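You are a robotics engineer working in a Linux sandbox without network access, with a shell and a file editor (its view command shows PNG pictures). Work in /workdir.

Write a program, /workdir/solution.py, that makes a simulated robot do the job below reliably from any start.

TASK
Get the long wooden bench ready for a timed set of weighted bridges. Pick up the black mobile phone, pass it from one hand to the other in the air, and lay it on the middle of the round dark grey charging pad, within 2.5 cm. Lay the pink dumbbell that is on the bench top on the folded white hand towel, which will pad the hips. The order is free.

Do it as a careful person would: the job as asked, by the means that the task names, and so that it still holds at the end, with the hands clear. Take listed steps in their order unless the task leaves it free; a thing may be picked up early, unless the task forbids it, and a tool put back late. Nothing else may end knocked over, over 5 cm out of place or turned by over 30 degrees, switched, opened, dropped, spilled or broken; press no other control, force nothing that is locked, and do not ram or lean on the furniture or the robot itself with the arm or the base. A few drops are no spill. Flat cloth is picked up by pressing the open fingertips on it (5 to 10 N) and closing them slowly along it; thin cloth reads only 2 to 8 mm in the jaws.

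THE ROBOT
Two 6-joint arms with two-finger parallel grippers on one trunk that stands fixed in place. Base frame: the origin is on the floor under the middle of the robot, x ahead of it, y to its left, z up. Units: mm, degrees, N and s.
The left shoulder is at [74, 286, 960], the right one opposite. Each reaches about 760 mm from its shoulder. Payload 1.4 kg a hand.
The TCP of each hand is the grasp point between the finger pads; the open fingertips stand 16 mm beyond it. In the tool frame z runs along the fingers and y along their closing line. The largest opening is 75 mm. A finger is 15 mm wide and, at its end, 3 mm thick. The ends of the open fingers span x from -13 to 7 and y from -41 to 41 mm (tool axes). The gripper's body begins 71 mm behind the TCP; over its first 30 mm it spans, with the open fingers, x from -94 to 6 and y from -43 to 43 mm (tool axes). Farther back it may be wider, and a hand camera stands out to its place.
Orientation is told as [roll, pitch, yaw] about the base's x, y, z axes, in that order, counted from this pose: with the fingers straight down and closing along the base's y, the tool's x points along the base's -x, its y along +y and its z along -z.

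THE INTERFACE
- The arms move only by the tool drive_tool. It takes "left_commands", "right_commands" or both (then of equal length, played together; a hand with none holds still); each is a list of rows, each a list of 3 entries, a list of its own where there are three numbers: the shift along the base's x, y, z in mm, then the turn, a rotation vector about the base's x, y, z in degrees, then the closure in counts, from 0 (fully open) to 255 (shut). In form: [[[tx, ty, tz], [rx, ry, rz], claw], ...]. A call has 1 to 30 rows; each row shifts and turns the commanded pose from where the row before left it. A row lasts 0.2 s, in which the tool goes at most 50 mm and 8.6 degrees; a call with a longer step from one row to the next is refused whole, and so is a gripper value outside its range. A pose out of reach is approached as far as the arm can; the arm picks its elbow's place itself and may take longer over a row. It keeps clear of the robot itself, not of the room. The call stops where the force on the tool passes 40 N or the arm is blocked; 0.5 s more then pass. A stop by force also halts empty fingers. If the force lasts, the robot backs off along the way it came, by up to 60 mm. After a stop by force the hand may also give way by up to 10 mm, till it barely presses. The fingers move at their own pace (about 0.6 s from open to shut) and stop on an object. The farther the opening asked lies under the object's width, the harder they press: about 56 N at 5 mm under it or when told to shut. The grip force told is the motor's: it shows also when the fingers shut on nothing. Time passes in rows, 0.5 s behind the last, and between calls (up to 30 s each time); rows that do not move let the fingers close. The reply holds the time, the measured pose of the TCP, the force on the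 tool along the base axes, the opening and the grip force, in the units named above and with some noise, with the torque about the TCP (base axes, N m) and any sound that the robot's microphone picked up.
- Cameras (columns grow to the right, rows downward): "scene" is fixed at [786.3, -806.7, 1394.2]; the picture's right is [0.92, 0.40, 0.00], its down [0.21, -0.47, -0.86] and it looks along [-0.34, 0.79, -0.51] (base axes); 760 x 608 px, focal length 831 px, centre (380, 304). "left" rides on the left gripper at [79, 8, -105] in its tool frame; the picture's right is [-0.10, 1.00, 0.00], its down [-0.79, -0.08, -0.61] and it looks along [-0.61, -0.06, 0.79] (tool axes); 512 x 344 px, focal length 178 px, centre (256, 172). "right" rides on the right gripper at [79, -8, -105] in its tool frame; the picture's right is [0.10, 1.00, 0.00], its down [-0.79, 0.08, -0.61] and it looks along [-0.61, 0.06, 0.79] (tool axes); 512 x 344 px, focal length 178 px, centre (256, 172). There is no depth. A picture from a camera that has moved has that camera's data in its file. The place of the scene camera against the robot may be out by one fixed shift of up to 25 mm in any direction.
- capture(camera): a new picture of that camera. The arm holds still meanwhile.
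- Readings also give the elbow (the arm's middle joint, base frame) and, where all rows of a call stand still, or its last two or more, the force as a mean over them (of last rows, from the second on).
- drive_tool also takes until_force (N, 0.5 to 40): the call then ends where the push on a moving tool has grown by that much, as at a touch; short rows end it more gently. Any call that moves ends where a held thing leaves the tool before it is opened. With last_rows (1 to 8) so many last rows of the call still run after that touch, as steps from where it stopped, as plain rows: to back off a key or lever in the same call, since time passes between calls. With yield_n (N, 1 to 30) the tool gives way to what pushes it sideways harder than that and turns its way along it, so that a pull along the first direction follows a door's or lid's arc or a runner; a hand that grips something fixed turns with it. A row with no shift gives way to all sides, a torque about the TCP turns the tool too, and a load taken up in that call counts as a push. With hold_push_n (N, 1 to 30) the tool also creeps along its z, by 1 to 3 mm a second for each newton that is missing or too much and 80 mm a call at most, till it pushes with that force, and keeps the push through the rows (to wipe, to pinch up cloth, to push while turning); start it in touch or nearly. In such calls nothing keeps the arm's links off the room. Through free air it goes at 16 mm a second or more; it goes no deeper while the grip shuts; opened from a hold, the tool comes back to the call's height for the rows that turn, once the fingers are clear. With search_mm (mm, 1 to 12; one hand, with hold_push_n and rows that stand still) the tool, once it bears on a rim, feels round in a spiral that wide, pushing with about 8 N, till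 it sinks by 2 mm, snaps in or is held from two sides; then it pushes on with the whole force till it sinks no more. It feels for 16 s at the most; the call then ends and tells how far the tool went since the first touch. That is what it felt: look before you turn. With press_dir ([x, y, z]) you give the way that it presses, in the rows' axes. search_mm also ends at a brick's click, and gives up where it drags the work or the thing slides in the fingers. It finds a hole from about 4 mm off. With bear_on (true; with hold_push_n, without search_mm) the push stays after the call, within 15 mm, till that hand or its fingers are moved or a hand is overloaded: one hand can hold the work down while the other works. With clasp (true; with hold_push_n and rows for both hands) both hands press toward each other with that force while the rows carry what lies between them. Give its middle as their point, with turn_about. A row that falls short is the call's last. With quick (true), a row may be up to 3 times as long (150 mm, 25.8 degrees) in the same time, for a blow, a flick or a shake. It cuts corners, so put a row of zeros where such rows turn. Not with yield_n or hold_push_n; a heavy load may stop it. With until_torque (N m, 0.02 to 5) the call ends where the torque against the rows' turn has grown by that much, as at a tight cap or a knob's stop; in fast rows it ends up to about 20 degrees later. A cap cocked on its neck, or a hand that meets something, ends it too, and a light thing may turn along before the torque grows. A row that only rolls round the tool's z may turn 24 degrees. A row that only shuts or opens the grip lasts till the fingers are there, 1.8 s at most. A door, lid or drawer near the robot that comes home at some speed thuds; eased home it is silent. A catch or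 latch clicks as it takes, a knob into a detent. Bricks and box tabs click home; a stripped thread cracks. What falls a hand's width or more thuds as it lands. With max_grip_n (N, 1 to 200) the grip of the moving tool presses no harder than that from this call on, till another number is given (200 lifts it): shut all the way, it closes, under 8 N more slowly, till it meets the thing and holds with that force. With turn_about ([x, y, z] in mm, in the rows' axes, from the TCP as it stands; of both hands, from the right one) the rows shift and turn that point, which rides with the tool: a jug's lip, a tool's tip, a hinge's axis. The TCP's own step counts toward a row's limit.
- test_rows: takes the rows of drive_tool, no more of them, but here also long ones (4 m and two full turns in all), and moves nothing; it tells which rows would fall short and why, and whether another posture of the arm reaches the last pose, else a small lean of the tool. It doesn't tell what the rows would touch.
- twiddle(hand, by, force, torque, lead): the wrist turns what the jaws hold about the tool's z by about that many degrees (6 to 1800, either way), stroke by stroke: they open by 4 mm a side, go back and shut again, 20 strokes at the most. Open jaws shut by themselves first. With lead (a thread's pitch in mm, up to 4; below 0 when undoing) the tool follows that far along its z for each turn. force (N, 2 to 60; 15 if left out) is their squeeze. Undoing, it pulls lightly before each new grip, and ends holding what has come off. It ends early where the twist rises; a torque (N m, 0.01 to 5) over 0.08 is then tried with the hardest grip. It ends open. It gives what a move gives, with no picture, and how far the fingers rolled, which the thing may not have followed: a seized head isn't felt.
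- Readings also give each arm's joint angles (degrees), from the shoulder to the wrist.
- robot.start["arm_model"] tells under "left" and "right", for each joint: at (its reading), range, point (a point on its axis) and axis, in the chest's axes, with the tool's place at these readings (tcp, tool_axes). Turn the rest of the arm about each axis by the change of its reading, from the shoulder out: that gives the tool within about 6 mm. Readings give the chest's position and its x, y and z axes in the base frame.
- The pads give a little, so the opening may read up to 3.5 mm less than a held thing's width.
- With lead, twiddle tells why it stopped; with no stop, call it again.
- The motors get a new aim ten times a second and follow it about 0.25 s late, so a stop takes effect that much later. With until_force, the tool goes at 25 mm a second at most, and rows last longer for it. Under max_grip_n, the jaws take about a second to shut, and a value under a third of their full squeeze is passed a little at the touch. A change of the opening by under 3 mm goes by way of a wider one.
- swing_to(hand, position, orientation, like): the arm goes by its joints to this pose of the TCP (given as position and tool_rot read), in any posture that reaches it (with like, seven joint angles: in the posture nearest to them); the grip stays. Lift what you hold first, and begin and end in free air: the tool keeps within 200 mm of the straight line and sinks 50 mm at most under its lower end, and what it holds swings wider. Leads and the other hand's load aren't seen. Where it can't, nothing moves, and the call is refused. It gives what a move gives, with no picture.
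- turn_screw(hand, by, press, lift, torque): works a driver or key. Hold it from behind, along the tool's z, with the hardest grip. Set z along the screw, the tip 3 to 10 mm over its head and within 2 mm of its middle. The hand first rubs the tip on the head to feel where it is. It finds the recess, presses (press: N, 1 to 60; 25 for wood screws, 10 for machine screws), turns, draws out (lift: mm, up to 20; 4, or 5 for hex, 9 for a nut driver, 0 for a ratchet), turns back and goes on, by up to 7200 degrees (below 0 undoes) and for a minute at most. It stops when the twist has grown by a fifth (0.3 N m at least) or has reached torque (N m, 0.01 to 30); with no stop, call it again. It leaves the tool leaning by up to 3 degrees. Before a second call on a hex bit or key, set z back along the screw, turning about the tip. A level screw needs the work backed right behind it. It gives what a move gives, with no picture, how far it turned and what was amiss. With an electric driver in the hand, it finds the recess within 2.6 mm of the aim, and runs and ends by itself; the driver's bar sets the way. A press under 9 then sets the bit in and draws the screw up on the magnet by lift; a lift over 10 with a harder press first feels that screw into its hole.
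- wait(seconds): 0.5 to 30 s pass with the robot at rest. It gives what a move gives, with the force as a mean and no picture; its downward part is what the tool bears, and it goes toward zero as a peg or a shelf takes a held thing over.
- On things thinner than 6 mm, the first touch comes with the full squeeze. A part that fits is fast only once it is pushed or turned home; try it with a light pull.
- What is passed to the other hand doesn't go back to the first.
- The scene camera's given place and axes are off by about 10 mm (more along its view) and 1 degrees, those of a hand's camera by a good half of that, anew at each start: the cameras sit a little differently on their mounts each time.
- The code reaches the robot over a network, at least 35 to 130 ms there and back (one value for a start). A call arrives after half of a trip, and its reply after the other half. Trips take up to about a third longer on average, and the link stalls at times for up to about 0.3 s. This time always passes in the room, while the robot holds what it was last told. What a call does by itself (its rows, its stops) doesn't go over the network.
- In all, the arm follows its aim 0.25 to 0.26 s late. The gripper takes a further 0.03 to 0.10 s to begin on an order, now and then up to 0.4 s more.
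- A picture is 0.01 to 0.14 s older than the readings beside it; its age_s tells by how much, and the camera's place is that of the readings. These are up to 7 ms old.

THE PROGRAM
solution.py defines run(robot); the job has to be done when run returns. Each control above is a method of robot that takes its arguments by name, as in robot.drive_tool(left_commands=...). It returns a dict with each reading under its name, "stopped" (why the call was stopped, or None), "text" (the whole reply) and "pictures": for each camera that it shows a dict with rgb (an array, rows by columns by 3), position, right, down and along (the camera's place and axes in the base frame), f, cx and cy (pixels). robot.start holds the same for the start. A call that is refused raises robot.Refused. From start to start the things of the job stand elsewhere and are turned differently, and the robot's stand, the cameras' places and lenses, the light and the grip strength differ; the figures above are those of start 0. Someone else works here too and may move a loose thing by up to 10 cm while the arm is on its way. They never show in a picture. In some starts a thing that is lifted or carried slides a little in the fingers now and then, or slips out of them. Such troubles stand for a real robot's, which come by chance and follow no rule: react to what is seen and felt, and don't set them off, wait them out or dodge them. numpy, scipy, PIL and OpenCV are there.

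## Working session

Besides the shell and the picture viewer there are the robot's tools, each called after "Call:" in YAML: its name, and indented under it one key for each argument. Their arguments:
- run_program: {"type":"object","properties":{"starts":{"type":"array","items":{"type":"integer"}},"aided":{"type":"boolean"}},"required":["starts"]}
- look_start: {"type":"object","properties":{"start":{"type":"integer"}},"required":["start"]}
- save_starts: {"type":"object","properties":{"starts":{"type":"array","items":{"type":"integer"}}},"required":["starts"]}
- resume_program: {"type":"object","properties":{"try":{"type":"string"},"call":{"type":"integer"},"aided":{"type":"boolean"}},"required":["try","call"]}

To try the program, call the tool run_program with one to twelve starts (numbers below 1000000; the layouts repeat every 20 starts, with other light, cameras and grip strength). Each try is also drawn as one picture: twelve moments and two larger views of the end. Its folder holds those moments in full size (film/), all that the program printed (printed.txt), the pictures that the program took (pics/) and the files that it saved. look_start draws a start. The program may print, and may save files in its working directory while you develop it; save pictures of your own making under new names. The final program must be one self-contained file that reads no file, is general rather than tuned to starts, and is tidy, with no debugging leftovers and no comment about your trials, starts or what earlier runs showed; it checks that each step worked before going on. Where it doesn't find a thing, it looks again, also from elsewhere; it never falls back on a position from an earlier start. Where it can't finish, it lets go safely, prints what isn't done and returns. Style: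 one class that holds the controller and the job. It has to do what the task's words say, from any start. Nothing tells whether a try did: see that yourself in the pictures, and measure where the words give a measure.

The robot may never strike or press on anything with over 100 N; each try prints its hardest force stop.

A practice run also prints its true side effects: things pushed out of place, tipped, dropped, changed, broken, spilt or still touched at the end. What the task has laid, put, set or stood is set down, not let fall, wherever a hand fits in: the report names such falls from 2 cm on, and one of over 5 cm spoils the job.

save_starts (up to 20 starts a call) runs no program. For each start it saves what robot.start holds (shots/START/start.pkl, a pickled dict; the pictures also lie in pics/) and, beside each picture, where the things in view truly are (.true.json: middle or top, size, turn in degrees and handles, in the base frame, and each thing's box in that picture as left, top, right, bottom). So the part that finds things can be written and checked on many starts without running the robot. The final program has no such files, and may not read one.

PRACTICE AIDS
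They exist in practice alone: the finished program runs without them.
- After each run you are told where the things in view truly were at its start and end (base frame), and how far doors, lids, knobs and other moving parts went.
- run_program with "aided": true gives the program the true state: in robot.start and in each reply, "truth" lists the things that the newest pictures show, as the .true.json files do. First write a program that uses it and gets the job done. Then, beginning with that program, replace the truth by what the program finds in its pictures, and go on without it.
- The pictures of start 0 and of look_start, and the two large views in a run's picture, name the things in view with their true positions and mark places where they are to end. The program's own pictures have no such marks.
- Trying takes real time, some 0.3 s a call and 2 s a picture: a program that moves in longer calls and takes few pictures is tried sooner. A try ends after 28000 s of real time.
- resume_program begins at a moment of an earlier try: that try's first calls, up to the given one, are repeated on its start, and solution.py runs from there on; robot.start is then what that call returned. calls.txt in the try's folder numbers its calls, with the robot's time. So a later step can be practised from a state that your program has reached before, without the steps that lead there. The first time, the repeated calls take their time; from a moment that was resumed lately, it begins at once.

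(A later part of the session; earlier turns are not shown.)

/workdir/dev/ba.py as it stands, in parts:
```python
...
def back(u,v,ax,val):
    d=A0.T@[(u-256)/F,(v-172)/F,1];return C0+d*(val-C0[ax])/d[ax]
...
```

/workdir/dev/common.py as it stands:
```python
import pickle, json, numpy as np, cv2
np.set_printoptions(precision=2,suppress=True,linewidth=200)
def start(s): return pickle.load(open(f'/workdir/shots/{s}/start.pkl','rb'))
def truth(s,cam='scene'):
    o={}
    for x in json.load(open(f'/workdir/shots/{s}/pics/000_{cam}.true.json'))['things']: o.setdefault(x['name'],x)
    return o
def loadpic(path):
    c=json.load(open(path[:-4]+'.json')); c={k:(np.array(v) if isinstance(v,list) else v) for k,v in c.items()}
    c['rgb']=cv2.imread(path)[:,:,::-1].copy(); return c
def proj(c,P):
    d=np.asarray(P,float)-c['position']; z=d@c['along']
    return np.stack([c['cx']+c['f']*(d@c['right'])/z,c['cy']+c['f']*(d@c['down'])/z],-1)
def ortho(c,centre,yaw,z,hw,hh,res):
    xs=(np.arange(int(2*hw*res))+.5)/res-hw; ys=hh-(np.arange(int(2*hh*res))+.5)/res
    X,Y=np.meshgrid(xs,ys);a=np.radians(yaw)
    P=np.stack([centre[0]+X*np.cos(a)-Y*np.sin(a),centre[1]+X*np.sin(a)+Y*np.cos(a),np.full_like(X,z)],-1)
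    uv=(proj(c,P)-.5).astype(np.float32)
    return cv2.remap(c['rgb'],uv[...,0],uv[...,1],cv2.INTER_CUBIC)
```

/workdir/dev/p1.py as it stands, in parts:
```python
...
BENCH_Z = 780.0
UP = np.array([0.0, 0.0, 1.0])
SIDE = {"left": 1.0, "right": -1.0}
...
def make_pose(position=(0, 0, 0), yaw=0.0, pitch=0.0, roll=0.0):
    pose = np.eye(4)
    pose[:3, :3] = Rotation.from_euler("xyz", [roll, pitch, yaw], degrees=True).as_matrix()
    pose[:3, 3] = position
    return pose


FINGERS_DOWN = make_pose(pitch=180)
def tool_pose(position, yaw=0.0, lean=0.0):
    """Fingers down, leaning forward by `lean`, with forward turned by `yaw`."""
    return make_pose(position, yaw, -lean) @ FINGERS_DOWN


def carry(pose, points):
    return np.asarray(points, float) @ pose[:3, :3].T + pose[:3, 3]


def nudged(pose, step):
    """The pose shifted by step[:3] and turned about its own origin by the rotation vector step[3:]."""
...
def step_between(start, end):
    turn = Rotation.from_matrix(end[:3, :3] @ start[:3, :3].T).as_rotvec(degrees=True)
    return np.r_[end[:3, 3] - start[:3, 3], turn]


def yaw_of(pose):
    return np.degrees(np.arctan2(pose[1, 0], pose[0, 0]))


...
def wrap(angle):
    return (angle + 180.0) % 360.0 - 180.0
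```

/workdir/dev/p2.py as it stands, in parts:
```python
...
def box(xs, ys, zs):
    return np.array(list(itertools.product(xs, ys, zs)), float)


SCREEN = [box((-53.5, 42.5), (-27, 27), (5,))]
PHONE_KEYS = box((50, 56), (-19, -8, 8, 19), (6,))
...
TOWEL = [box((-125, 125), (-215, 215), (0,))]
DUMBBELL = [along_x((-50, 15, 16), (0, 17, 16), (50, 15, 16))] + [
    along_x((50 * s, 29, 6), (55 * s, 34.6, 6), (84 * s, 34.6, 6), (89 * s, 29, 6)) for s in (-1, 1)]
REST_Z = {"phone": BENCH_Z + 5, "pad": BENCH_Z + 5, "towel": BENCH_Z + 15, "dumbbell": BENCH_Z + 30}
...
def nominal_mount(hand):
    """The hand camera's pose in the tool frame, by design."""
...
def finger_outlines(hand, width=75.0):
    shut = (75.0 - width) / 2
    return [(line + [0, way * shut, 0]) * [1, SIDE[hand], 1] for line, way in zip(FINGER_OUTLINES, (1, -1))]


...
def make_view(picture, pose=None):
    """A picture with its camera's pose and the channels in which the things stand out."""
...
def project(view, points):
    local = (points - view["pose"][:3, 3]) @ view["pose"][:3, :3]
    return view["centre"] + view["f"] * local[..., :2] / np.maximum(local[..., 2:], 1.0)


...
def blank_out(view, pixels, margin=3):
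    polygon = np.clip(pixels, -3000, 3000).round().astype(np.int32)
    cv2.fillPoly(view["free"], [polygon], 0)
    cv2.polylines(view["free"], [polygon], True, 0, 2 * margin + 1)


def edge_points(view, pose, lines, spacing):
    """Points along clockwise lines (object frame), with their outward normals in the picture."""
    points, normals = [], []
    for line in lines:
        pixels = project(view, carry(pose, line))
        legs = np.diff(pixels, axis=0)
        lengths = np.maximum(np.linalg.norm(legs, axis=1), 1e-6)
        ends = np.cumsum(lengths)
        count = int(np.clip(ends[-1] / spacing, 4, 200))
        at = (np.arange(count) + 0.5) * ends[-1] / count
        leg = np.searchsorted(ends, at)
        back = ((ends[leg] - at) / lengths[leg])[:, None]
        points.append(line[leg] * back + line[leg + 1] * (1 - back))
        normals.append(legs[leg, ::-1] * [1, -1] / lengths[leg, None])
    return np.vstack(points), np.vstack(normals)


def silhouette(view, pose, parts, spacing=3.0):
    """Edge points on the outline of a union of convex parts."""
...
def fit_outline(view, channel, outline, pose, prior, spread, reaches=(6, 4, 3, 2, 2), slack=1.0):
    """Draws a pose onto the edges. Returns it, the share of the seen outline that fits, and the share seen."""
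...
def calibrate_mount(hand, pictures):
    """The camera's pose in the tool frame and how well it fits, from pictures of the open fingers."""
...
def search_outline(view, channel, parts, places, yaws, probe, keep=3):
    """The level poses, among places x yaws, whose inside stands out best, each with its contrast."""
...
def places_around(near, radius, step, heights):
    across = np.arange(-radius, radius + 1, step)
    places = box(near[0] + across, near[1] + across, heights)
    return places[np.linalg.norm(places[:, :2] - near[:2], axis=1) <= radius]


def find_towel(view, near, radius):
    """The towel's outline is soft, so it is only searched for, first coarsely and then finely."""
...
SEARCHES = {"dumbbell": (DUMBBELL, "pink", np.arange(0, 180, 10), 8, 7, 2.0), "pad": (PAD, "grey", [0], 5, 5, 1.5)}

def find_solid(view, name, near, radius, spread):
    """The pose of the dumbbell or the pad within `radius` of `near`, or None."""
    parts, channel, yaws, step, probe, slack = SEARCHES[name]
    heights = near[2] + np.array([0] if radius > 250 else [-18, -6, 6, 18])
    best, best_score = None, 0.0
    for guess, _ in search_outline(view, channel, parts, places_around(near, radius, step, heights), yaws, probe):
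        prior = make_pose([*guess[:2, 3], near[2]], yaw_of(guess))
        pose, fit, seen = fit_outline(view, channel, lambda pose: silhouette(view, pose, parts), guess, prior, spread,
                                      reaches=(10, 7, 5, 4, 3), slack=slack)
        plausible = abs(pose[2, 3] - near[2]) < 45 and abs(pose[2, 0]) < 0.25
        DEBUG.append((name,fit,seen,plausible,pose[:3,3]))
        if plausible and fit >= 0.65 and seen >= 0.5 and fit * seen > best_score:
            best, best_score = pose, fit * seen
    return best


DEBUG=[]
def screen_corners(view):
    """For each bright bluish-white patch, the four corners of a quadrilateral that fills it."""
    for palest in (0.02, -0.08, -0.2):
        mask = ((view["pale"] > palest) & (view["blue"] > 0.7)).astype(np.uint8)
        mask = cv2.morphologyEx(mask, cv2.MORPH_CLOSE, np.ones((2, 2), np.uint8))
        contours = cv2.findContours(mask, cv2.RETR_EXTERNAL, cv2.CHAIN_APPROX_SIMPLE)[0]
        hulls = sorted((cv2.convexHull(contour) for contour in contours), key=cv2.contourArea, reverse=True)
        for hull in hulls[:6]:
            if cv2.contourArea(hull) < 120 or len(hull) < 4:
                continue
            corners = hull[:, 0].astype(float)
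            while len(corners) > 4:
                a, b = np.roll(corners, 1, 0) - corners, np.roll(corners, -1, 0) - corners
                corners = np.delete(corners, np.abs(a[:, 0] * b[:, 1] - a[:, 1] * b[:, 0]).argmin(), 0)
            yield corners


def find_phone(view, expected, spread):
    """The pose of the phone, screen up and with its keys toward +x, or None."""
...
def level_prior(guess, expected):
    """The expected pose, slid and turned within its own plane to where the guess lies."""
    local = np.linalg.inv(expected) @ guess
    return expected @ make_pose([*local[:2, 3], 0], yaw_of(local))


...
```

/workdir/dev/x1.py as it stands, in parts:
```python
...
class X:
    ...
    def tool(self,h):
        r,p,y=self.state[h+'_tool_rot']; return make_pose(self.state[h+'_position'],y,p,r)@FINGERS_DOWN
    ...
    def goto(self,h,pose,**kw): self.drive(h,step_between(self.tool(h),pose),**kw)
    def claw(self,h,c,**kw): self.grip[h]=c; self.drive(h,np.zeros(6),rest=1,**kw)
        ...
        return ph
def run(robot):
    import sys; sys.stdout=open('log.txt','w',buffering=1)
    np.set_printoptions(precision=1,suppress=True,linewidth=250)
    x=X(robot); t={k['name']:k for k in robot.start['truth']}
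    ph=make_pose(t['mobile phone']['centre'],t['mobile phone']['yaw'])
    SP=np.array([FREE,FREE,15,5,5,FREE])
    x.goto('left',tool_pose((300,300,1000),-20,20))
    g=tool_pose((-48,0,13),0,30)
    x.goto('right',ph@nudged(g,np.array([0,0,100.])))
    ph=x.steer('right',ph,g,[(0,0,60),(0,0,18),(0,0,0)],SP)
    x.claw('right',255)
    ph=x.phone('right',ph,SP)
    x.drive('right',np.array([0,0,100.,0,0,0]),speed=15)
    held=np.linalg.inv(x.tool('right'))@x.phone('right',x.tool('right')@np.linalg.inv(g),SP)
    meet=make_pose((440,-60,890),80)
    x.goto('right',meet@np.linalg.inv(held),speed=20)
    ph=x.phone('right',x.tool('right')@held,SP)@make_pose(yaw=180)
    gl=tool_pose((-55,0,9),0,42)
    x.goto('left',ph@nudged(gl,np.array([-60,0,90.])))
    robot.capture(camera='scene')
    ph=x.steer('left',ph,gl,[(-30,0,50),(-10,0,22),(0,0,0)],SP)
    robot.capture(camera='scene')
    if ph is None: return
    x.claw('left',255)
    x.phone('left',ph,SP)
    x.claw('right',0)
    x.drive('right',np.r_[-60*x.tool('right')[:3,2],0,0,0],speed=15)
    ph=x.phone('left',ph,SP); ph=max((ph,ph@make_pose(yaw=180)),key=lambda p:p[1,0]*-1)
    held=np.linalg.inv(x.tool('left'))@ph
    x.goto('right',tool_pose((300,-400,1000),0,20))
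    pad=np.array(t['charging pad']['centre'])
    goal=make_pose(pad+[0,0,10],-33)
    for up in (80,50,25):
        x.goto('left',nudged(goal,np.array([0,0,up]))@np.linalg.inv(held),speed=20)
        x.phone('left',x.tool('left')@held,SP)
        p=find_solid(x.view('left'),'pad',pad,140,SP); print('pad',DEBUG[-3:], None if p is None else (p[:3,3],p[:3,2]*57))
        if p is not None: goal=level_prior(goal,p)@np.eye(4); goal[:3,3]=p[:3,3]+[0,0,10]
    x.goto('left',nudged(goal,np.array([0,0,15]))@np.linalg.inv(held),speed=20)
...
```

```bash
cd /workdir; R=$(ls -d runs/* | tail -1); echo $R; cut -c1-200 $R/log.txt; ls $R/pics | grep png | tr '\n' ' '
```

```text
runs/005_start0
left mount 0.9215686274509803 [ 0.3  0.5  1.4 -0.2  0.7  0.2]
right mount 0.8770949720670391 [  4.    2.8 -10.7   0.1   0.2  -0.2]
   3.1 left step [ 31.9 241.6   3.9  -3.3 -19.2 -19.6] at [300.3, 299.6, 999.4] [0.1, -19.7, -19.7] F [1.7, -0.9, 2.3] w 75.0 0.0 None []
   5.7 right step [154.6 205.9 -96.2   0.7 -29.9   0.3] at [396.1, -282.7, 903.7] [0.4, -30.2, 0.1] F [-1.6, -0.2, 1.8] w 75.2 0.0 None []
   7.2 right step [ -1.1   0.7 -45.7  -0.3   0.2  -0.3] at [395.1, -281.1, 857.1] [-0.1, -30.3, 0.1] F [0.2, -0.6, 2.5] w 75.2 0.2 None []
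right phone [ 442.1 -281.8  790.1] [ 1.5  0.2 -3.5] | tool in phone [-47.1  -0.5  66.9] [ -1.8 -30.4   4.5]
   8.3 right step [-0.8  0.4  6.1  1.6  0.4 -3.5] at [391.3, -280.3, 857.3] [1.5, -28.9, -4.1] F [-2.9, -0.8, -0.7] w 75.2 0.2 None []
right phone [ 442.4 -282.9  790.1] [ 1.5  0.2 -3.4] | tool in phone [-51.4   1.2  67. ] [ -0.2 -29.1   0.1]
   9.4 right step [ 3.3 -1.6  6.   0.1 -0.9 -0.1] at [392.2, -281.4, 859.3] [1.4, -29.1, -4.3] F [-0.3, 0.9, -2.2] w 75.2 0.1 None []
right phone [ 442.6 -283.5  790.4] [ 1.8 -0.  -3.6] | tool in phone [-50.5   1.2  68.9] [ -0.7 -29.1   0.3]
   10.5 right step [ 2.4 -1.4  4.1  0.5 -0.9  0. ] at [395.6, -282.3, 864.9] [2.0, -30.1, -4.8] F [4.8, 0.4, -2.4] w 75.2 0.1 None []
right phone [ 442.6 -282.5  790.4] [ 1.7  0.2 -3.4] | tool in phone [-47.2  -0.4  74.4] [  0.1 -30.3  -0.4]
   12.1 right step [ -0.8   1.7 -43.3  -0.    0.3   0.4] at [400.2, -281.7, 829.8] [2.3, -30.9, -4.6] F [0.0, 1.4, 2.5] w 75.2 0.1 None []
right phone [ 383.  -292.7  786.5] [ 1.3  0.  -4.2] | tool in phone [16.3 13.2 43. ] [  0.8 -30.9   0.4]
   13.9 right step [-65.1  -8.1 -12.3  -0.6   1.   -0.8] at [334.4, -290.1, 813.0] [1.4, -29.6, -4.8] F [4.7, -0.2, -1.0] w 75.2 0.0 None []
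right phone [ 353.9 -302.2  787.6] [ 1.4 -0.3 -3.4] | tool in phone [-20.   11.5  25.2] [ -0.2 -29.3  -0.6]
   15.4 right step [-28.7 -10.    5.3   0.2  -0.7   0.7] at [307.7, -300.3, 819.5] [1.8, -30.7, -4.6] F [3.0, 0.8, -1.5] w 75.2 0.0 None []
right phone [ 352.6 -304.2  788.9] [ 1.8 -0.2 -3.2] | tool in phone [-45.    2.3  30.7] [ -0.3 -30.6  -0.3]
   16.5 right step [-3.1 -2.1  0.3  0.3  0.5  0.5] at [303.9, -302.1, 819.6] [2.0, -30.4, -4.4] F [3.1, 2.2, -1.1] w 75.2 0.1 None []
right phone [ 352.6 -304.4  788.9] [ 1.7 -0.2 -3.2] | tool in phone [-48.7   0.6  30.9] [  0.  -30.2  -0.2]
   17.7 right step [  0.7  -0.1 -17.9   0.    0.2   0.2] at [303.4, -302.5, 811.1] [2.0, -30.3, -4.3] F [0.5, 1.9, 1.8] w 75.2 0.0 None ['right hand out of reach, approached as far as the arm can']
       right hand out of reach, approached as far as the arm can row 2 (row 2: the arm would meet the robot's body; short by 8.0 mm and 0.0 degrees)
right phone [ 352.7 -304.7  788.3] [ 1.8 -0.3 -3.1] | tool in phone [-49.2   0.3  23.1] [ -0.1 -30.   -0.1]
   18.8 right step [  1.3  -0.  -10.    0.1  -0.    0.2] at [303.4, -302.5, 811.1] [1.9, -30.3, -4.3] F [0.5, 1.1, 2.1] w 75.2 0.0 None ['right hand out of reach, approached as far as the arm can']
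       right hand out of reach, approached as far as the arm can row 1 (row 1: the arm would meet the robot's body; short by 11.0 mm and 0.0 degrees)
right phone [ 352.7 -304.8  788.4] [ 1.7 -0.3 -3.2] | tool in phone [-49.2   0.2  22.9] [ -0.1 -30.   -0.1]
   19.9 right step [ 1.3 -0.  -9.9  0.1  0.   0.2] at [303.3, -302.5, 811.0] [1.9, -30.3, -4.3] F [0.3, 0.8, 2.1] w 75.2 0.0 None ['right hand out of reach, approached as far as the arm can']
       right hand out of reach, approached as far as the arm can row 1 (row 1: the arm would meet the robot's body; short by 10.0 mm and 0.0 degrees)
right phone [ 352.6 -304.8  788.4] [ 1.6 -0.3 -3.2] | tool in phone [-49.3   0.2  22.9] [  0.  -30.   -0.2]
   21.0 right step [ 1.3  0.  -9.9 -0.   0.   0.2] at [303.2, -302.5, 811.0] [1.9, -30.3, -4.3] F [-0.6, 1.5, 1.8] w 75.2 0.0 None ['right hand out of reach, approached as far as the arm can']
       right hand out of reach, approached as far as the arm can row 1 (row 1: the arm would meet the robot's body; short by 9.0 mm and 0.0 degrees)
right phone [ 352.4 -304.7  788.5] [ 1.6 -0.3 -3.2] | tool in phone [-49.1   0.1  22.7] [ -0.  -30.   -0.1]
   22.7 right step [0. 0. 0. 0. 0. 0.] at [302.4, -302.3, 809.4] [2.0, -30.0, -3.9] F [1.3, 0.9, 0.1] w 0.2 39.3 None ['left_mean force', 'right_mean force']
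       left_mean force [1.63, -0.33, 1.26]
       right_mean force [0.02, 0.67, 0.24]
right phone [ 428.6 -308.9  730.1] [  3.9   1.3 -93.8] | tool in phone [   0.  -120.7   87.7] [  0.6 -26.1  90.6]
   25.0 right step [  0.   0. 100.   0.   0.   0.] at [300.9, -302.8, 904.0] [1.9, -29.4, -3.9] F [-0.7, 1.0, -2.7] w 0.2 38.8 None []
no phone
000_left.png 000_right.png 000_scene.png 005_right.png 007_right.png 009_right.png 011_right.png 014_right.png 016_right.png 018_right.png 020_right.png 023_right.png 025_right.png 027_right.png 029_right.png 031_right.png 034_right.png 
```

```bash
cd /workdir/dev; python3 - <<'E'
s=open('x1.py').read()
s=s[:s.index('def run(robot)')]+'''
def run(robot):
    import sys,re; sys.stdout=open('log.txt','w',buffering=1)
    np.set_printoptions(precision=1,suppress=True,linewidth=250)
    x=X(robot)
    def test(h,a,b,claw=0):
        s1=step_between(x.tool(h),a);s2=step_between(a,b);n=28
        r=robot.test_rows(**{h+'_commands':[[list(s1[:3]),list(s1[3:]),claw]]+[[list(s2[:3]/n),list(s2[3:]/n),claw]]*n})
        m=re.search(r'row (\\d+): ([^;]*); short by ([\\d.]+)',r['text'])
        if not m: return None,r['text'][:80]
        k=int(m.group(1))-1
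        return a[:3,3]+s2[:3]*k/n-float(m.group(3))*s2[:3]/np.linalg.norm(s2[:3]),(k,m.group(2),m.group(3))
    x.goto('left',tool_pose((300,400,1000),0,20))
    x.goto('right',tool_pose((420,-200,950),0,10))
    for yaw,lean in [(0,-25),(0,0),(0,15),(0,30),(0,42),(90,0),(-70,0),(45,30)]:
        for z in (798,815,835,860,890):
            p,why=test('right',tool_pose((380,-200,z),yaw,lean),tool_pose((100,-200,z),yaw,lean))
            print(yaw,lean,z,p,None if p is None else carry(tool_pose(p,yaw,lean),nominal_mount('right')[:3,3]),why)
    for yawp,along,turn,lean in [(90,48,180,20),(90,48,180,30),(90,48,180,40),(-70,45,0,-25),(-70,45,0,-15)]:
        ph=make_pose((400,-50,880),-abs(yawp))
        for k in range(2): x.goto('right',ph@tool_pose((along,0,13),turn,lean))
        x.claw('right',28)
        x.goto('left',ph@tool_pose((-200,0,60),0,40))
        for ll in (32,40,48):
          for up in (9,40):
            p,why=test('left',ph@tool_pose((-140,0,up),0,ll),ph@tool_pose((0,0,up),0,ll))
            print('right',along,turn,lean,'left',ll,up,None if p is None else carry(np.linalg.inv(ph),p),why)
        x.goto('left',tool_pose((300,400,1000),0,20))
        x.goto('right',tool_pose((420,-250,950),0,10))
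'''
open('x2.py','w').write(s)
E
cat p1.py p2.py x2.py > ../solution.py
```

```text
(no output)
```

Call:
run_program:
  starts: [0]
  aided: true

```text
start 0: the program ran to its end; ended at 96 s after 102 calls; force stops 0; side effects: none; picture: runs/006_start0/film.png
truly, at the start (base frame, mm): mobile phone middle [443.0, -282.0, 785.0], turned 0.0 degrees; charging pad top [630.0, -80.0, 790.0], turned 0.0 degrees; dumbbell middle [335.0, -137.0, 810.0], turned -110.0 degrees; hand towel middle [560.0, 220.0, 791.0]; phone start key middle [496.0, -296.0, 790.0], slid to -0.0 (shut 0.0, open 1.0); phone reset key middle [496.0, -268.0, 790.0], slid to -0.0 (shut 0.0, open 1.0); trainer plunger middle [610.0, -530.0, 833.0], slid to -0.0 (shut 0.0, open 15.0); finger press trainer middle [610.0, -530.0, 797.0], turned 0.0 degrees; left bench drawer middle [503.0, 100.0, 649.0], slid to 0.0 (shut 0.0, open 360.0); middle bench drawer middle [503.0, -430.0, 649.0], slid to 0.0 (shut 0.0, open 360.0); timer dial middle [640.0, -370.0, 855.0], turned to -0.0 degrees (shut -45.0, open 45.0); charging pad middle [630.0, -80.0, 785.0], turned 0.0 degrees
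truly, at the end (base frame, mm): mobile phone middle [443.0, -282.0, 785.0], turned 0.0 degrees; charging pad top [630.0, -80.0, 790.0], turned 0.0 degrees; dumbbell middle [395.0, -119.0, 810.0], turned -111.0 degrees; hand towel middle [560.0, 220.0, 791.0]; phone reset key middle [496.0, -268.0, 790.0], slid to -0.0 (shut 0.0, open 1.0); phone start key middle [496.0, -296.0, 790.0], slid to -0.0 (shut 0.0, open 1.0); timer start key middle [635.0, -262.0, 844.0], slid to -0.0 (shut 0.0, open 2.0); timer reset key middle [635.0, -312.0, 844.0], slid to -0.0 (shut 0.0, open 2.0); timer dial middle [640.0, -370.0, 855.0], turned to -0.0 degrees (shut -45.0, open 45.0); interval timer middle [645.0, -320.0, 811.0], turned -90.0 degrees; charging pad middle [630.0, -80.0, 785.0], turned 0.0 degrees; middle bench drawer middle [503.0, -430.0, 649.0], slid to 0.0 (shut 0.0, open 360.0); trainer plunger middle [610.0, -530.0, 833.0], slid to -0.0 (shut 0.0, open 15.0); finger press trainer middle [610.0, -530.0, 797.0], turned 0.0 degrees; lid middle [800.0, -200.0, 990.0], turned -80.0 degrees; water bottle middle [800.0, -200.0, 886.0], turned -80.0 degrees
truly, parts that move: phone start key slides from 0 (shut) to 1 (open) mm: -0 at the start, -0 to -0 on the way, -0 at the end; phone reset key slides from 0 (shut) to 1 (open) mm: -0 at the start, -0 to -0 on the way, -0 at the end; trainer plunger slides from 0 (shut) to 15 (open) mm: -0 at the start, -0 to -0 on the way, -0 at the end; left bench drawer slides from 0 (shut) to 360 (open) mm: 0 at the start, 0 to 0 on the way, 0 at the end; middle bench drawer slides from 0 (shut) to 360 (open) mm: 0 at the start, 0 to 0 on the way, 0 at the end; timer dial turns from -45 (shut) to 45 (open) degrees: -0 at the start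, -0 to -0 on the way, -0 at the end; timer start key slides from 0 (shut) to 2 (open) mm: -0 at the start, -0 to -0 on the way, -0 at the end; timer reset key slides from 0 (shut) to 2 (open) mm: -0 at the start, -0 to -0 on the way, -0 at the end
```

```bash
cd /workdir; R=$(ls -d runs/* | tail -1); echo $R; grep -v "step\|mean force" $R/log.txt | cut -c1-150 | sed "s/the arm would meet//"
```

```text
runs/006_start0
left mount 0.9215686274509803 [ 0.3  0.5  1.4 -0.2  0.7  0.2]
right mount 0.8770949720670391 [  4.    2.8 -10.7   0.1   0.2  -0.2]
0 -25 798 [ 171. -200.  798.] [ 143.  -207.8  925.6] (22, " the robot's body", '11.0')
0 -25 815 [ 175. -200.  815.] [ 147.  -207.8  942.6] (21, " the robot's body", '5.0')
0 -25 835 [ 175. -200.  835.] [ 147.  -207.8  962.6] (21, " the robot's body", '5.0')
0 -25 860 [ 175. -200.  860.] [ 147.  -207.8  987.6] (21, " the robot's body", '5.0')
0 -25 890 [ 389. -200.  890.] [ 361.  -207.8 1017.6] (0, 'joint 4 at its end (1 is at the shoulder)', '9.0')
0 0 798 [ 169. -200.  798.] [  89.7 -207.8  901.8] (22, " the robot's body", '9.0')
0 0 815 [ 170. -200.  815.] [  90.7 -207.8  918.8] (22, " the robot's body", '10.0')
0 0 835 [ 170. -200.  835.] [  90.7 -207.8  938.8] (22, " the robot's body", '10.0')
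0 0 860 [ 170. -200.  860.] [  90.7 -207.8  963.8] (22, " the robot's body", '10.0')
0 0 890 [ 122. -200.  890.] [  42.7 -207.8  993.8] (27, " the robot's body", '12.0')
0 15 798 [ 210. -200.  798.] [ 106.5 -207.8  877.7] (18, " the robot's body", '10.0')
0 15 815 [ 185. -200.  815.] [  81.5 -207.8  894.7] (20, " the robot's body", '5.0')
0 15 835 [ 175. -200.  835.] [  71.5 -207.8  914.7] (21, " the robot's body", '5.0')
0 15 860 [ 170. -200.  860.] [  66.5 -207.8  939.7] (22, " the robot's body", '10.0')
0 15 890 [ 137. -200.  890.] [  33.5 -207.8  969.7] (25, " the robot's body", '7.0')
0 30 798 [ 312. -200.  798.] [ 191.4 -207.8  848.2] (8, " the robot's body", '12.0')
0 30 815 [ 245. -200.  815.] [ 124.4 -207.8  865.2] (14, " the robot's body", '5.0')
0 30 835 [ 229. -200.  835.] [ 108.4 -207.8  885.2] (16, " the robot's body", '9.0')
0 30 860 [ 170. -200.  860.] [  49.4 -207.8  910.2] (22, " the robot's body", '10.0')
0 30 890 [ 149. -200.  890.] [  28.4 -207.8  940.2] (24, " the robot's body", '9.0')
0 42 798 [ 320. -200.  798.] [ 191.6 -207.8  822.1] (7, " the robot's body", '10.0')
0 42 815 [ 320. -200.  815.] [ 191.6 -207.8  839.1] (7, " the robot's body", '10.0')
0 42 835 [ 320. -200.  835.] [ 191.6 -207.8  859.1] (7, " the robot's body", '10.0')
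0 42 860 [ 245. -200.  860.] [ 116.6 -207.8  884.1] (14, " the robot's body", '5.0')
0 42 890 [ 150. -200.  890.] [  21.6 -207.8  914.1] (24, " the robot's body", '10.0')
90 0 798 [ 226. -200.  798.] [ 233.8 -279.3  901.8] (16, " the robot's body", '6.0')
90 0 815 [ 221. -200.  815.] [ 228.8 -279.3  918.8] (17, " the robot's body", '11.0')
90 0 835 [ 214. -200.  835.] [ 221.8 -279.3  938.8] (17, " the robot's body", '4.0')
90 0 860 [ 206. -200.  860.] [ 213.8 -279.3  963.8] (18, " the robot's body", '6.0')
90 0 890 [ 134. -200.  890.] [ 141.8 -279.3  993.8] (25, " the robot's body", '4.0')
-70 0 798 [ 223. -200.  798.] [ 188.5 -128.2  901.8] (17, " the robot's body", '13.0')
-70 0 815 [ 219. -200.  815.] [ 184.5 -128.2  918.8] (17, " the robot's body", '9.0')
-70 0 835 [ 211. -200.  835.] [ 176.5 -128.2  938.8] (18, " the robot's body", '11.0')
-70 0 860 [ 205. -200.  860.] [ 170.5 -128.2  963.8] (18, " the robot's body", '5.0')
-70 0 890 [ 163. -200.  890.] [ 128.5 -128.2  993.8] (23, " the robot's body", '13.0')
45 30 798 [ 268. -200.  798.] [ 188.3 -290.8  848.2] (12, " the robot's body", '8.0')
45 30 815 [ 229. -200.  815.] [ 149.3 -290.8  865.2] (16, " the robot's body", '9.0')
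45 30 835 [ 214. -200.  835.] [ 134.3 -290.8  885.2] (17, " the robot's body", '4.0')
45 30 860 [ 221. -200.  860.] [ 141.3 -290.8  910.2] (17, " the robot's body", '11.0')
45 30 890 [ 228. -200.  890.] [ 148.3 -290.8  940.2] (16, " the robot's body", '8.0')
right 48 180 20 left 32 9 [-33.   0.   9.] (22, ' the other arm', '3.0')
right 48 180 20 left 32 40 [-28.   0.  40.] (24, ' the other arm', '8.0')
right 48 180 20 left 40 9 [-8.  0.  9.] (27, ' the other arm', '3.0')
right 48 180 20 left 40 40 [-3.  0. 40.] (28, ' the other arm', '3.0')
right 48 180 20 left 48 9 None every row is in reach
right 48 180 20 left 48 40 None every row is in reach
right 48 180 30 left 32 9 None every row is in reach
right 48 180 30 left 32 40 None every row is in reach
right 48 180 30 left 40 9 None every row is in reach
right 48 180 30 left 40 40 None every row is in reach
right 48 180 30 left 48 9 None every row is in reach
right 48 180 30 left 48 40 None every row is in reach
right 48 180 40 left 32 9 None every row is in reach
right 48 180 40 left 32 40 None every row is in reach
right 48 180 40 left 40 9 None every row is in reach
right 48 180 40 left 40 40 None every row is in reach
right 48 180 40 left 48 9 None every row is in reach
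right 48 180 40 left 48 40 None every row is in reach
right 45 0 -25 left 32 9 None every row is in reach
right 45 0 -25 left 32 40 None every row is in reach
right 45 0 -25 left 40 9 None every row is in reach
right 45 0 -25 left 40 40 None every row is in reach
right 45 0 -25 left 48 9 None every row is in reach
right 45 0 -25 left 48 40 None every row is in reach
right 45 0 -15 left 32 9 [-12.  -0.   9.] (27, ' the other arm', '7.0')
right 45 0 -15 left 32 40 None every row is in reach
right 45 0 -15 left 40 9 None every row is in reach
right 45 0 -15 left 40 40 None every row is in reach
right 45 0 -15 left 48 9 None every row is in reach
right 45 0 -15 left 48 40 None every row is in reach
```

```bash
cd /workdir/dev; python3 - <<'E'
s=open('p2.py').read()
a=s.index('def find_solid');b=s.index('def screen_corners')
s=s[:a]+'''def find_solid(view, name, expected, radius, spread, least_seen=0.5):
    """The pose of the dumbbell or the pad: where it is expected, or else within `radius` of that; or None."""
    parts, channel, yaws, step, probe, slack = SEARCHES[name]
    near = expected[:3, 3]

    def fitted(guess):
        pose, fit, seen = fit_outline(view, channel, lambda pose: silhouette(view, pose, parts), guess,
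                                      level_prior(guess, expected), spread, reaches=(10, 7, 5, 4, 3), slack=slack)
        good = abs(pose[2, 3] - near[2]) < 45 and abs(pose[2, 0]) < 0.3 and fit >= 0.65 and seen >= least_seen
        DEBUG.append((name, round(fit, 2), round(seen, 2), good, pose[:3, 3].round()))  # DEV
        return (fit * seen if good else 0.0), fit, pose

    score, fit, pose = fitted(expected)
    if score and fit >= 0.8:
        return pose
    heights = near[2] + np.array([0] if radius > 250 else [-18, -6, 6, 18])
    guesses = search_outline(view, channel, parts, places_around(near, radius, step, heights), yaws, probe)
    score, _, pose = max([(score, fit, pose)] + [fitted(guess) for guess, _ in guesses], key=lambda found: found[0])
    return pose if score else None


DEBUG = []  # DEV
'''+s[b:]
open('p2.py','w').write(s)
E
cat > p3.py <<'E'

# ---------------------------------------------------------------- reach and clearance

# Points on the open hand (tool axes): fingers, finger carriers, body and camera.
HAND_POINTS = np.vstack([box((-5, 8), (-41, 41), (16,)), box((-17, 7), (-43, 43), (2,)),
                         box((-43, 7), (-51, 51), (-27,)), box((-94, -44, 7), (-62, 0, 62), (-60, -101)),
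                         box((20, 45), (0,), (-105,)), box((71, 101), (-20, 20), (-114,)),
                         box((86,), (-20, 20), (-99, -129))])
HALF_SIZES = {"phone": (67, 34, 6), "pad": (50, 50, 5), "towel": (130, 220, 12), "dumbbell": (89, 35, 30)}
# The robot's own beam and arm pedestals, with the margin that the arms keep from them.
ROBOT_BOXES = [(make_pose((30, 0, 830)), (142, 445, 36)),
               (make_pose((60, 300, 950)), (55, 55, 100)), (make_pose((60, -300, 950)), (55, 55, 100))]
JOINT_RANGES = np.array([[-88, 118], [14, 175], [-88, 88], [-88, 88], [-118, 118]])


def arm_base(hand):
    return np.array([60.0, 300.0 * SIDE[hand], 960.0])


def spare_reach(hand, pose):
    """How far the arm is from full stretch (mm) and from a joint's end (degrees) with its tool at this pose."""
    across, along = pose[:3, 0], pose[:3, 2]
    wrist = pose[:3, 3] - 44 * across - 166.3 * along - arm_base(hand)
    out = np.array([wrist[0], wrist[1], 0.0]) / np.hypot(wrist[0], wrist[1])
    pitch = np.arctan2(-along[2], along @ out)
    swing = np.arcsin(np.clip(along[1] * out[0] - along[0] * out[1], -1, 1))
    unrolled = -np.sin(pitch) * out - np.cos(pitch) * UP
    roll = np.arctan2(-unrolled @ pose[:3, 1], unrolled @ across)
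    radius, height = wrist @ out - 74 * np.cos(pitch) - 20, wrist[2] + 74 * np.sin(pitch)
    upper, fore, span = 264.0, 252.2, np.hypot(radius, height)
    bend = np.arccos(np.clip((span ** 2 - upper ** 2 - fore ** 2) / (2 * upper * fore), -1, 1))
    shoulder = np.arctan2(radius, height) - np.arctan2(fore * np.sin(bend), upper + fore * np.cos(bend))
    elbow = bend + np.radians(13.8)
    joints = np.degrees([shoulder, max(elbow, 1.0), pitch - shoulder - elbow + np.pi / 2, swing, roll])
    return upper + fore - span, np.minimum(joints - JOINT_RANGES[:, 0], JOINT_RANGES[:, 1] - joints).min()


def clearance(points, boxes):
    """The least distance of the points from the boxes; negative inside one."""
    least = np.inf
    for pose, half in boxes:
        beyond = np.abs((points - pose[:3, 3]) @ pose[:3, :3]) - half
        least = min(least, (np.linalg.norm(np.maximum(beyond, 0), axis=1) + np.minimum(beyond.max(1), 0)).min())
    return least


def pose_cost(hand, poses, boxes, load=()):
    """0 for poses that are easy and clear, more near any limit, infinite beyond one. `load`: points in tool axes."""
    cost = 0.0
    points = np.vstack([HAND_POINTS, np.reshape(load, (-1, 3))])
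    for pose in poses:
        stretch, joint = spare_reach(hand, pose)
        if stretch < 3 or joint < 3:
            return np.inf
        gap = clearance(carry(pose, points), boxes + ROBOT_BOXES)
        if gap < 1:
            return np.inf
        cost = max(cost, 6 * max(1 - stretch / 45, 0) ** 2 + 6 * max(1 - joint / 25, 0) ** 2
                   + 6 * max(1 - gap / 22, 0) ** 2)
    return cost


def cheapest(options):
    """Of (cost, ...) tuples, the one of least finite cost, or None."""
    return min((option for option in options if np.isfinite(option[0])), key=lambda option: option[0], default=None)


def bearing(hand, position):
    offset = position - arm_base(hand)
    return np.degrees(np.arctan2(offset[1], offset[0]))


def arc(hand, start, end, count=24):
    """Poses from start to end that swing round the arm's base, without turning the wrist through its end."""
    def unpack(pose):
        roll, pitch, yaw = Rotation.from_matrix((pose @ FINGERS_DOWN)[:3, :3]).as_euler("xyz", degrees=True)
        heading = bearing(hand, pose[:3, 3])
        radius = np.linalg.norm((pose[:3, 3] - arm_base(hand))[:2])
        return np.array([heading, radius, pose[2, 3], wrap(yaw - heading), pitch, roll])

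    poses = []
    for heading, radius, height, turn, pitch, roll in np.linspace(unpack(start), unpack(end), count + 1)[1:]:
        flat = arm_base(hand)[:2] + radius * np.array([np.cos(np.radians(heading)), np.sin(np.radians(heading))])
        poses.append(make_pose([*flat, height], heading + turn, pitch, roll) @ FINGERS_DOWN)
    return poses

E
cat > p4.py <<'E'

# ---------------------------------------------------------------- the job

OPEN, SHUT = 0, 255
OTHER = {"left": "right", "right": "left"}
HALF_TURN = make_pose(yaw=180)
GRIP_WIDTHS = {"phone": (61, 70), "dumbbell": (24, 42)}
CARRY_Z = {"phone": BENCH_Z + 80, "dumbbell": BENCH_Z + 105}
# Where the hand stops to look on its way to a grasp, from the grasp and in the thing's axes.
STAND_OFFS = {"phone": [(-40, 0, 78), (-12, 0, 40), (0, 0, 17), (0, 0, 0)],
              "dumbbell": [(-60, 0, 125), (-25, 0, 75), (0, 0, 52)]}
# How far a fit may stray from a level thing at its known height (x, y, z in mm; turns in degrees).
SCENE_SPREAD = np.array([1e3, 1e3, 12, 1, 1, 1e3])
HAND_SPREAD = np.array([1e3, 1e3, 15, 5, 5, 1e3])
HELD_SPREAD = np.array([1e3, 1e3, 15, 10, 10, 1e3])
PAD_TOLERANCE = 14.0
TOWEL_TOLERANCE = 60.0


def phone_grasp(along, lean, depth=0.0):
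    """Across the phone's width, `along` its length from its middle, with the fingertips `depth` under its back."""
    grasp = tool_pose((along, 0, 0), 0, lean)
    grasp[2, 3] = -carry(grasp, HAND_POINTS[:4])[:, 2].min() - 5 - depth
    return grasp


def giving_grasps():
    """Grasps that leave one end of the phone to the other hand, each with a cost."""
    return [(cost, phone_grasp(along, lean)) for cost, along, lean in
            [(0.0, -50, 32), (0.3, -50, 38), (0.8, -52, 44), (1.0, -50, 27), (2.0, 48, -25)]]


def laying_grasps(depth):
    """Grasps by the phone's near end that lean far enough to reach a distant pad, each with a cost."""
    return [((lean - 39) * 0.15, phone_grasp(-54, lean, depth)) for lean in (39, 42, 45, 48)]


def shifting_grasps():
    return [(abs(lean - 15) * 0.02, phone_grasp(along, lean))
            for along, lean in [(0, -15), (0, 0), (-10, 15), (-30, 25), (-50, 35), (-52, 45)]]


def dumbbell_grasps():
    """Grasps round the handle's middle: leaning along it, and rolled about it as far as the fingertips allow."""
    grasps = []
    for lean, roll in itertools.product((-5, 8, 20, 30, 40), (0, -10, 10, -20, 20)):
        grasp = make_pose(roll=roll) @ tool_pose((0, 0, 0), 0, lean)
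        grasp[:3, 3] = -grasp[:3, 2] * max(0.0, -24 - carry(grasp, HAND_POINTS[:4])[:, 2].min())
        grasps.append((0.06 * abs(lean - 20) + 0.1 * abs(roll) + (lean < 0), grasp))
    return grasps


def distance(a, b):
    return float(np.linalg.norm((a[:3, 3] - b[:3, 3])[:2]))


def facing(pose, like):
    """Of the pose and its half turn, the one that points the way of `like`."""
    return pose if pose[:3, 0] @ like[:3, 0] >= 0 else pose @ HALF_TURN


class BenchJob:
    """Controller and job. A step that fails raises RuntimeError; the job then makes things safe and looks again."""

    def __init__(self, robot):
        self.robot = robot
        self.readings = robot.start
        self.claws = {hand: OPEN for hand in SIDE}
        self.finger_pictures = {hand: [] for hand in SIDE}
        self.mounts = {hand: nominal_mount(hand) for hand in SIDE}
        self.scene_shift = np.zeros(3)
        self.things = {}
        self.first_places = {}
        self.held = {}
        self.receiver = None
        for hand in SIDE:
            self.calibrate(hand, robot.start["pictures"][hand])

    # ------------------------------------------------------------ moving

    def tool(self, hand):
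        roll, pitch, yaw = self.readings[hand + "_tool_rot"]
        return make_pose(self.readings[hand + "_position"], yaw, pitch, roll) @ FINGERS_DOWN

    def play(self, hand, steps, **options):
        for first in range(0, len(steps), 30):
            rows = [[step[:3].tolist(), step[3:].tolist(), self.claws[hand]] for step in steps[first:first + 30]]
            self.readings = self.robot.drive_tool(**{hand + "_commands": rows}, **options)
            log_move(self.readings, hand, np.sum(steps[first:first + 30], axis=0))  # DEV
            if self.readings["stopped"]:
                raise RuntimeError(f"the {hand} hand was stopped: {self.readings['stopped']}")

    def follow(self, hand, poses, speed):
        """Through the poses at up to `speed` mm a row, starting and ending gently."""
        poses = [self.tool(hand)] + poses
        legs = [step_between(a, b) for a, b in zip(poses, poses[1:])]
        lengths = [max(np.linalg.norm(leg[:3]) / speed, np.linalg.norm(leg[3:]) / min(speed / 4, 7), 1e-6)
                   for leg in legs]
        ends = np.cumsum(lengths)
        count = int(np.ceil(ends[-1]))
        shares = np.ones(count) if count < 3 else np.r_[0.4, np.ones(count - 1), 0.6, 0.25]
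        stops = [poses[0]]
        for at in np.cumsum(shares) * ends[-1] / shares.sum():
            leg = min(np.searchsorted(ends, at), len(legs) - 1)
            stops.append(nudged(poses[leg], legs[leg] * (1 - (ends[leg] - at) / lengths[leg])))
        self.play(hand, [step_between(a, b) for a, b in zip(stops, stops[1:])])

    def settle(self, hand, goal, within=(2.0, 2.0, 2.0), tries=4, speed=16):
        """Straight to the goal, making up for what the soft joints leave; `within` is in mm along, across and up."""
        axes = make_pose(yaw=yaw_of(goal))[:3, :3]
        for _ in range(tries):
            error = step_between(self.tool(hand), goal)
            if np.all(np.abs(error[:3] @ axes) < within) and np.linalg.norm(error[3:]) < 1.0:
                return
            self.follow(hand, [goal], speed)

    def rise(self, hand, height, speed=16):
        lack = height - self.tool(hand)[2, 3]
        if lack > 8:
            self.follow(hand, [nudged(self.tool(hand), lack * UP)], speed)

    def travel(self, hand, goal):
        """Up to the goal's height if it is lower, then round to the goal."""
        self.rise(hand, min(goal[2, 3], BENCH_Z + 110))
        self.follow(hand, arc(hand, self.tool(hand), goal), 22 if hand in self.held else 40)

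    def park(self, hand, heading=48.0, radius=270.0):
        goal = make_pose(arm_base(hand), heading * SIDE[hand]) @ tool_pose((radius, 0, 25), 0, 10)
        if np.linalg.norm(step_between(self.tool(hand), goal)[:3]) > 25:
            self.travel(hand, goal)

    def set_claw(self, hand, claw):
        self.claws[hand] = claw
        self.play(hand, [np.zeros(6)] * 2)

    def grips(self, hand, name):
        low, high = GRIP_WIDTHS[name]
        return low < self.readings[hand + "_width"] < high and self.readings[hand + "_grasp_force"] > 8

    def let_go(self, hand):
        self.set_claw(hand, OPEN)
        self.held.pop(hand, None)
        if self.readings[hand + "_width"] < 72:
            raise RuntimeError(f"the {hand} hand does not open")

    def touch_down(self, hand, lowest, step):
        """Lowers the hand in steps until it no longer follows them or is down at `lowest`."""
        heights = [self.tool(hand)[2, 3]]
        while heights[-1] > lowest and not (len(heights) > 3 and heights[-3] - heights[-1] < 0.6 * step):
            self.play(hand, [np.r_[-step * UP, 0, 0, 0]])
            heights.append(self.tool(hand)[2, 3])

    # ------------------------------------------------------------ looking

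    def calibrate(self, hand, picture):
        pictures = self.finger_pictures[hand]
        if len(pictures) < 3 and self.readings[hand + "_width"] > 74:
            pictures.append(picture)
            mount, fit = calibrate_mount(hand, pictures)
            log("mount", hand, round(fit, 2), step_between(nominal_mount(hand), mount))  # DEV
            if fit > 0.55:
                self.mounts[hand] = mount

    def hand_view(self, hand):
        """A new picture of the hand's camera, with the hand's own parts blanked out."""
        picture = self.robot.capture(camera=hand)["pictures"][hand]
        self.calibrate(hand, picture)
        tool = self.tool(hand)
        view = make_view(picture, tool @ self.mounts[hand])
        for line in finger_outlines(hand, self.readings[hand + "_width"]):
            blank_out(view, project(view, carry(tool, line)), margin=1)
        blank_body(view, tool, box((-94, 7), (-62, 62), (-58, -80)))
        return view

    def see(self, hand, name, expected, spread=HAND_SPREAD, radius=170):
        """The thing's pose as the hand's camera shows it, pointing the way that is expected."""
        view = self.hand_view(hand)
        if name == "phone":
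            pose = find_phone(view, expected, spread)
        else:
            pose = find_solid(view, name, expected, radius, spread, least_seen=0.4)
        log_seen(self, hand, name, pose)  # DEV
        if pose is None:
            raise RuntimeError(f"the {hand} hand does not see the {name}")
        return facing(pose, expected)

    def rest_height(self, name, position):
        """The height of the thing's middle when it lies at this place."""
        for support, thickness in (("towel", 20.0), ("pad", 10.0)):
            if name in CARRY_Z and support in self.things:
                local = carry(np.linalg.inv(self.things[support]), position)
                if np.all(np.abs(local[:2]) < HALF_SIZES[support][:2]):
                    return REST_Z[name] + thickness
        return REST_Z[name]

    def note(self, name, pose):
        self.things[name] = make_pose([*pose[:2, 3], self.rest_height(name, pose[:3, 3])], yaw_of(pose))
        self.first_places.setdefault(name, self.things[name][:3, 3])

    def find_all(self, view, names, spread, around, radius):
        """Notes those of the named things that the view shows, and returns their names."""
        found = {}
        for name in sorted(names, key=("phone", "dumbbell", "pad", "towel").index):
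            expected = make_pose([*around, REST_Z[name] + 5 * (name in CARRY_Z)])
            if name == "phone":
                pose = find_phone(view, expected, spread)
            elif name == "towel":
                pose = find_towel(view, expected[:3, 3], radius)
            else:
                pose = find_solid(view, name, expected, radius, spread, least_seen=0.35)
            if pose is not None:
                found[name] = pose
                for part in {"phone": PHONE, "dumbbell": DUMBBELL}.get(name, []):
                    blank_body(view, pose, part)
        eye = view["pose"][:3, 3]
        for name, pose in reversed(found.items()):
            sight, height = pose[:3, 3] - eye, REST_Z[name] + 5
            for _ in range(2):
                pose[:3, 3] = eye + sight * (height - eye[2]) / sight[2]
                height = self.rest_height(name, pose[:3, 3])
            self.note(name, pose)
        log("found", {name: np.r_[self.things[name][:3, 3], yaw_of(self.things[name])] for name in found})  # DEV
        return set(found)

    def scene_survey(self, picture=None):
        view = make_view(picture or self.robot.capture(camera="scene")["pictures"]["scene"])
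        view["pose"][:3, 3] += self.scene_shift
        return self.find_all(view, REST_Z, SCENE_SPREAD, (450, 80), 600)

    def survey(self, needed):
        """Finds the needed things anew: with the scene camera, with the arms elsewhere, then with the hands."""
        missing = set(needed)
        for heading, radius in ((48, 270), (75, 260), (15, 250)):
            for hand in SIDE:
                self.park(hand, heading, radius)
            missing -= self.scene_survey()
            if not missing:
                return
        for hand, heading, radius in itertools.product(SIDE, (-35, 0, -65, 25), (330,)):
            self.park(OTHER[hand])
            self.park(hand, heading, radius)
            missing -= self.find_all(self.hand_view(hand), missing, HAND_SPREAD, self.tool(hand)[:2, 3], 450)
            if not missing:
                return
        raise RuntimeError("the " + " and the ".join(sorted(missing)) + " can't be found")

    # ------------------------------------------------------------ planning

    def obstacles(self, *without):
        return [(pose, HALF_SIZES[name]) for name, pose in self.things.items() if name not in without]

    def approach_cost(self, hand, name, thing, grasp, boxes):
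        return pose_cost(hand, [thing @ nudged(grasp, np.array(off, float))
                                for off in [(0, 0, 0)] + STAND_OFFS[name][:-1]], boxes)

    def pick_options(self, hand, name, grasps, thing=None):
        """(cost, hand, the thing's pose facing as the hand does, grasp) for each feasible way to pick it up."""
        thing = self.things[name] if thing is None else thing
        boxes = self.obstacles(name, *(("pad",) if thing[2, 3] > REST_Z[name] + 5 else ()))
        options = [(cost + self.approach_cost(hand, name, pose, grasp, boxes), hand, pose, grasp)
                   for pose in (thing, thing @ HALF_TURN) for cost, grasp in grasps]
        return sorted((option for option in options if np.isfinite(option[0])), key=lambda option: option[0])

    def free_spots(self, name):
        """Places on the bench between the things, where this one can lie clear of the others."""
        corners = np.array([place[:2] for place in self.first_places.values()], np.float32)
        hull = cv2.convexHull(corners)
        places = places_around(np.r_[corners.mean(0), 0], 420, 35, [REST_Z[name]])
        room = HALF_SIZES[name][0] + 12
        return [place for place in places if cv2.pointPolygonTest(hull, tuple(place[:2]), True) > -10
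                and clearance(place[None], self.obstacles(name)) > room]

    def plan_dumbbell_drop(self, hand, grasp):
        """(cost, pose) for the dumbbell: as near the towel's middle as the hand gets, else on the way there."""
        towel = self.things["towel"]
        body = np.vstack(DUMBBELL[1:])
        boxes = self.obstacles("dumbbell", "towel")
        load = carry(np.linalg.inv(grasp), box((-89, 89), (-35, 35), (-30, 30)))

        def options(places, extra):
            for place, yaw in itertools.product(places, range(-180, 180, 15)):
                goal = make_pose(place, yaw)
                overhang = (np.abs(carry(np.linalg.inv(towel) @ goal, body)[:, :2]) - TOWEL[0][-1, :2]).max()
                if extra or overhang < -15:
                    cost = pose_cost(hand, [goal @ grasp, nudged(goal, 55 * UP) @ grasp], boxes, load)
                    twist = abs(wrap(yaw - bearing(hand, place)))
                    yield cost + extra + 0.05 * distance(goal, towel) + 0.02 * max(overhang + 70, 0) + 0.003 * twist, goal

        height = [REST_Z["dumbbell"] + 20]
        return (cheapest(options(places_around(towel[:3, 3], 30, 30, height), 0))
                or cheapest(options(places_around(towel[:3, 3], 160, 40, height), 0))
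                or cheapest(options(self.free_spots("dumbbell"), 20)))

    def plan_dumbbell(self):
        """(cost, hand, pose, grasp) of the best way to pick the dumbbell up for the towel, or None."""
        options = []
        for hand in SIDE:
            for cost, _, pose, grasp in self.pick_options(hand, "dumbbell", dumbbell_grasps())[:5]:
                drop = self.plan_dumbbell_drop(hand, grasp)
                if drop and distance(drop[1], self.things["towel"]) < distance(pose, self.things["towel"]) - 20:
                    options.append((cost + drop[0], hand, pose, grasp))
        return cheapest(options)

    def plan_laying(self, hand, grasp):
        """(cost, pose) for the phone on the pad; a little short of the pad's middle if the arm is too short."""
        pad = self.things["pad"][:3, 3]
        boxes = self.obstacles("phone", "pad")
        load = carry(np.linalg.inv(grasp), PHONE[0])
        options = []
        for turn, short in itertools.product(range(-60, 61, 5), (0, 5, 10)):
            goal = make_pose(pad + 10 * UP, bearing(hand, pad) + turn) @ make_pose((-short, 0, 0))
            cost = pose_cost(hand, [goal @ grasp, nudged(goal, 30 * UP) @ grasp], boxes, load)
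            options.append((cost + 0.01 * abs(turn) + 0.4 * short, goal))
        return cheapest(options)

    def laying_options(self, hand, depth):
        """The laying grasps with which this hand gets the phone onto the pad, each with its whole cost."""
        plans = [(cost, grasp, self.plan_laying(hand, grasp)) for cost, grasp in laying_grasps(depth)]
        return [(cost + plan[0], grasp) for cost, grasp, plan in plans if plan]

    def plan_meeting(self, giver, giving, taking):
        """(cost, pose, turn): the phone's pose for the pass as the giver holds it, and its turn for the taker."""
        turn = HALF_TURN if giving[0, 3] < 0 else np.eye(4)
        boxes = self.obstacles("phone")
        middle = (self.first_places["phone"] + self.things["pad"][:3, 3]) / 2
        options = []
        for place in self.free_spots("phone") + [self.things["phone"][:3, 3]]:
            for yaw in range(-180, 180, 12):
                pose = make_pose([*place[:2], CARRY_Z["phone"]], yaw)
                cost = pose_cost(giver, [pose @ giving], boxes)
                if np.isfinite(cost):
                    cost += self.approach_cost(OTHER[giver], "phone", pose @ turn, taking, boxes)
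                    toward_taker = -(pose @ turn)[1, 0] * SIDE[OTHER[giver]]
                    options.append((cost + 0.004 * np.linalg.norm((place - middle)[:2])
                                    + 10 * max(0.9 - toward_taker, 0), pose, turn))
        return cheapest(options)

    def plan_shift(self, hand, grasps):
        """(cost, hand, pose, grasp, goal) to lay the phone where `hand` can pick it up by one of these grasps."""
        goals = []
        for place in self.free_spots("phone"):
            for turn in (-40, -20, 0, 20, 40):
                goal = make_pose(place, bearing(hand, place) + turn)
                goals += [(option[0], goal) for option in self.pick_options(hand, "phone", grasps, goal)[:1]]
        goals = sorted(goals, key=lambda goal: goal[0])[:40]
        boxes = self.obstacles("phone")
        for mover in (hand, OTHER[hand]):
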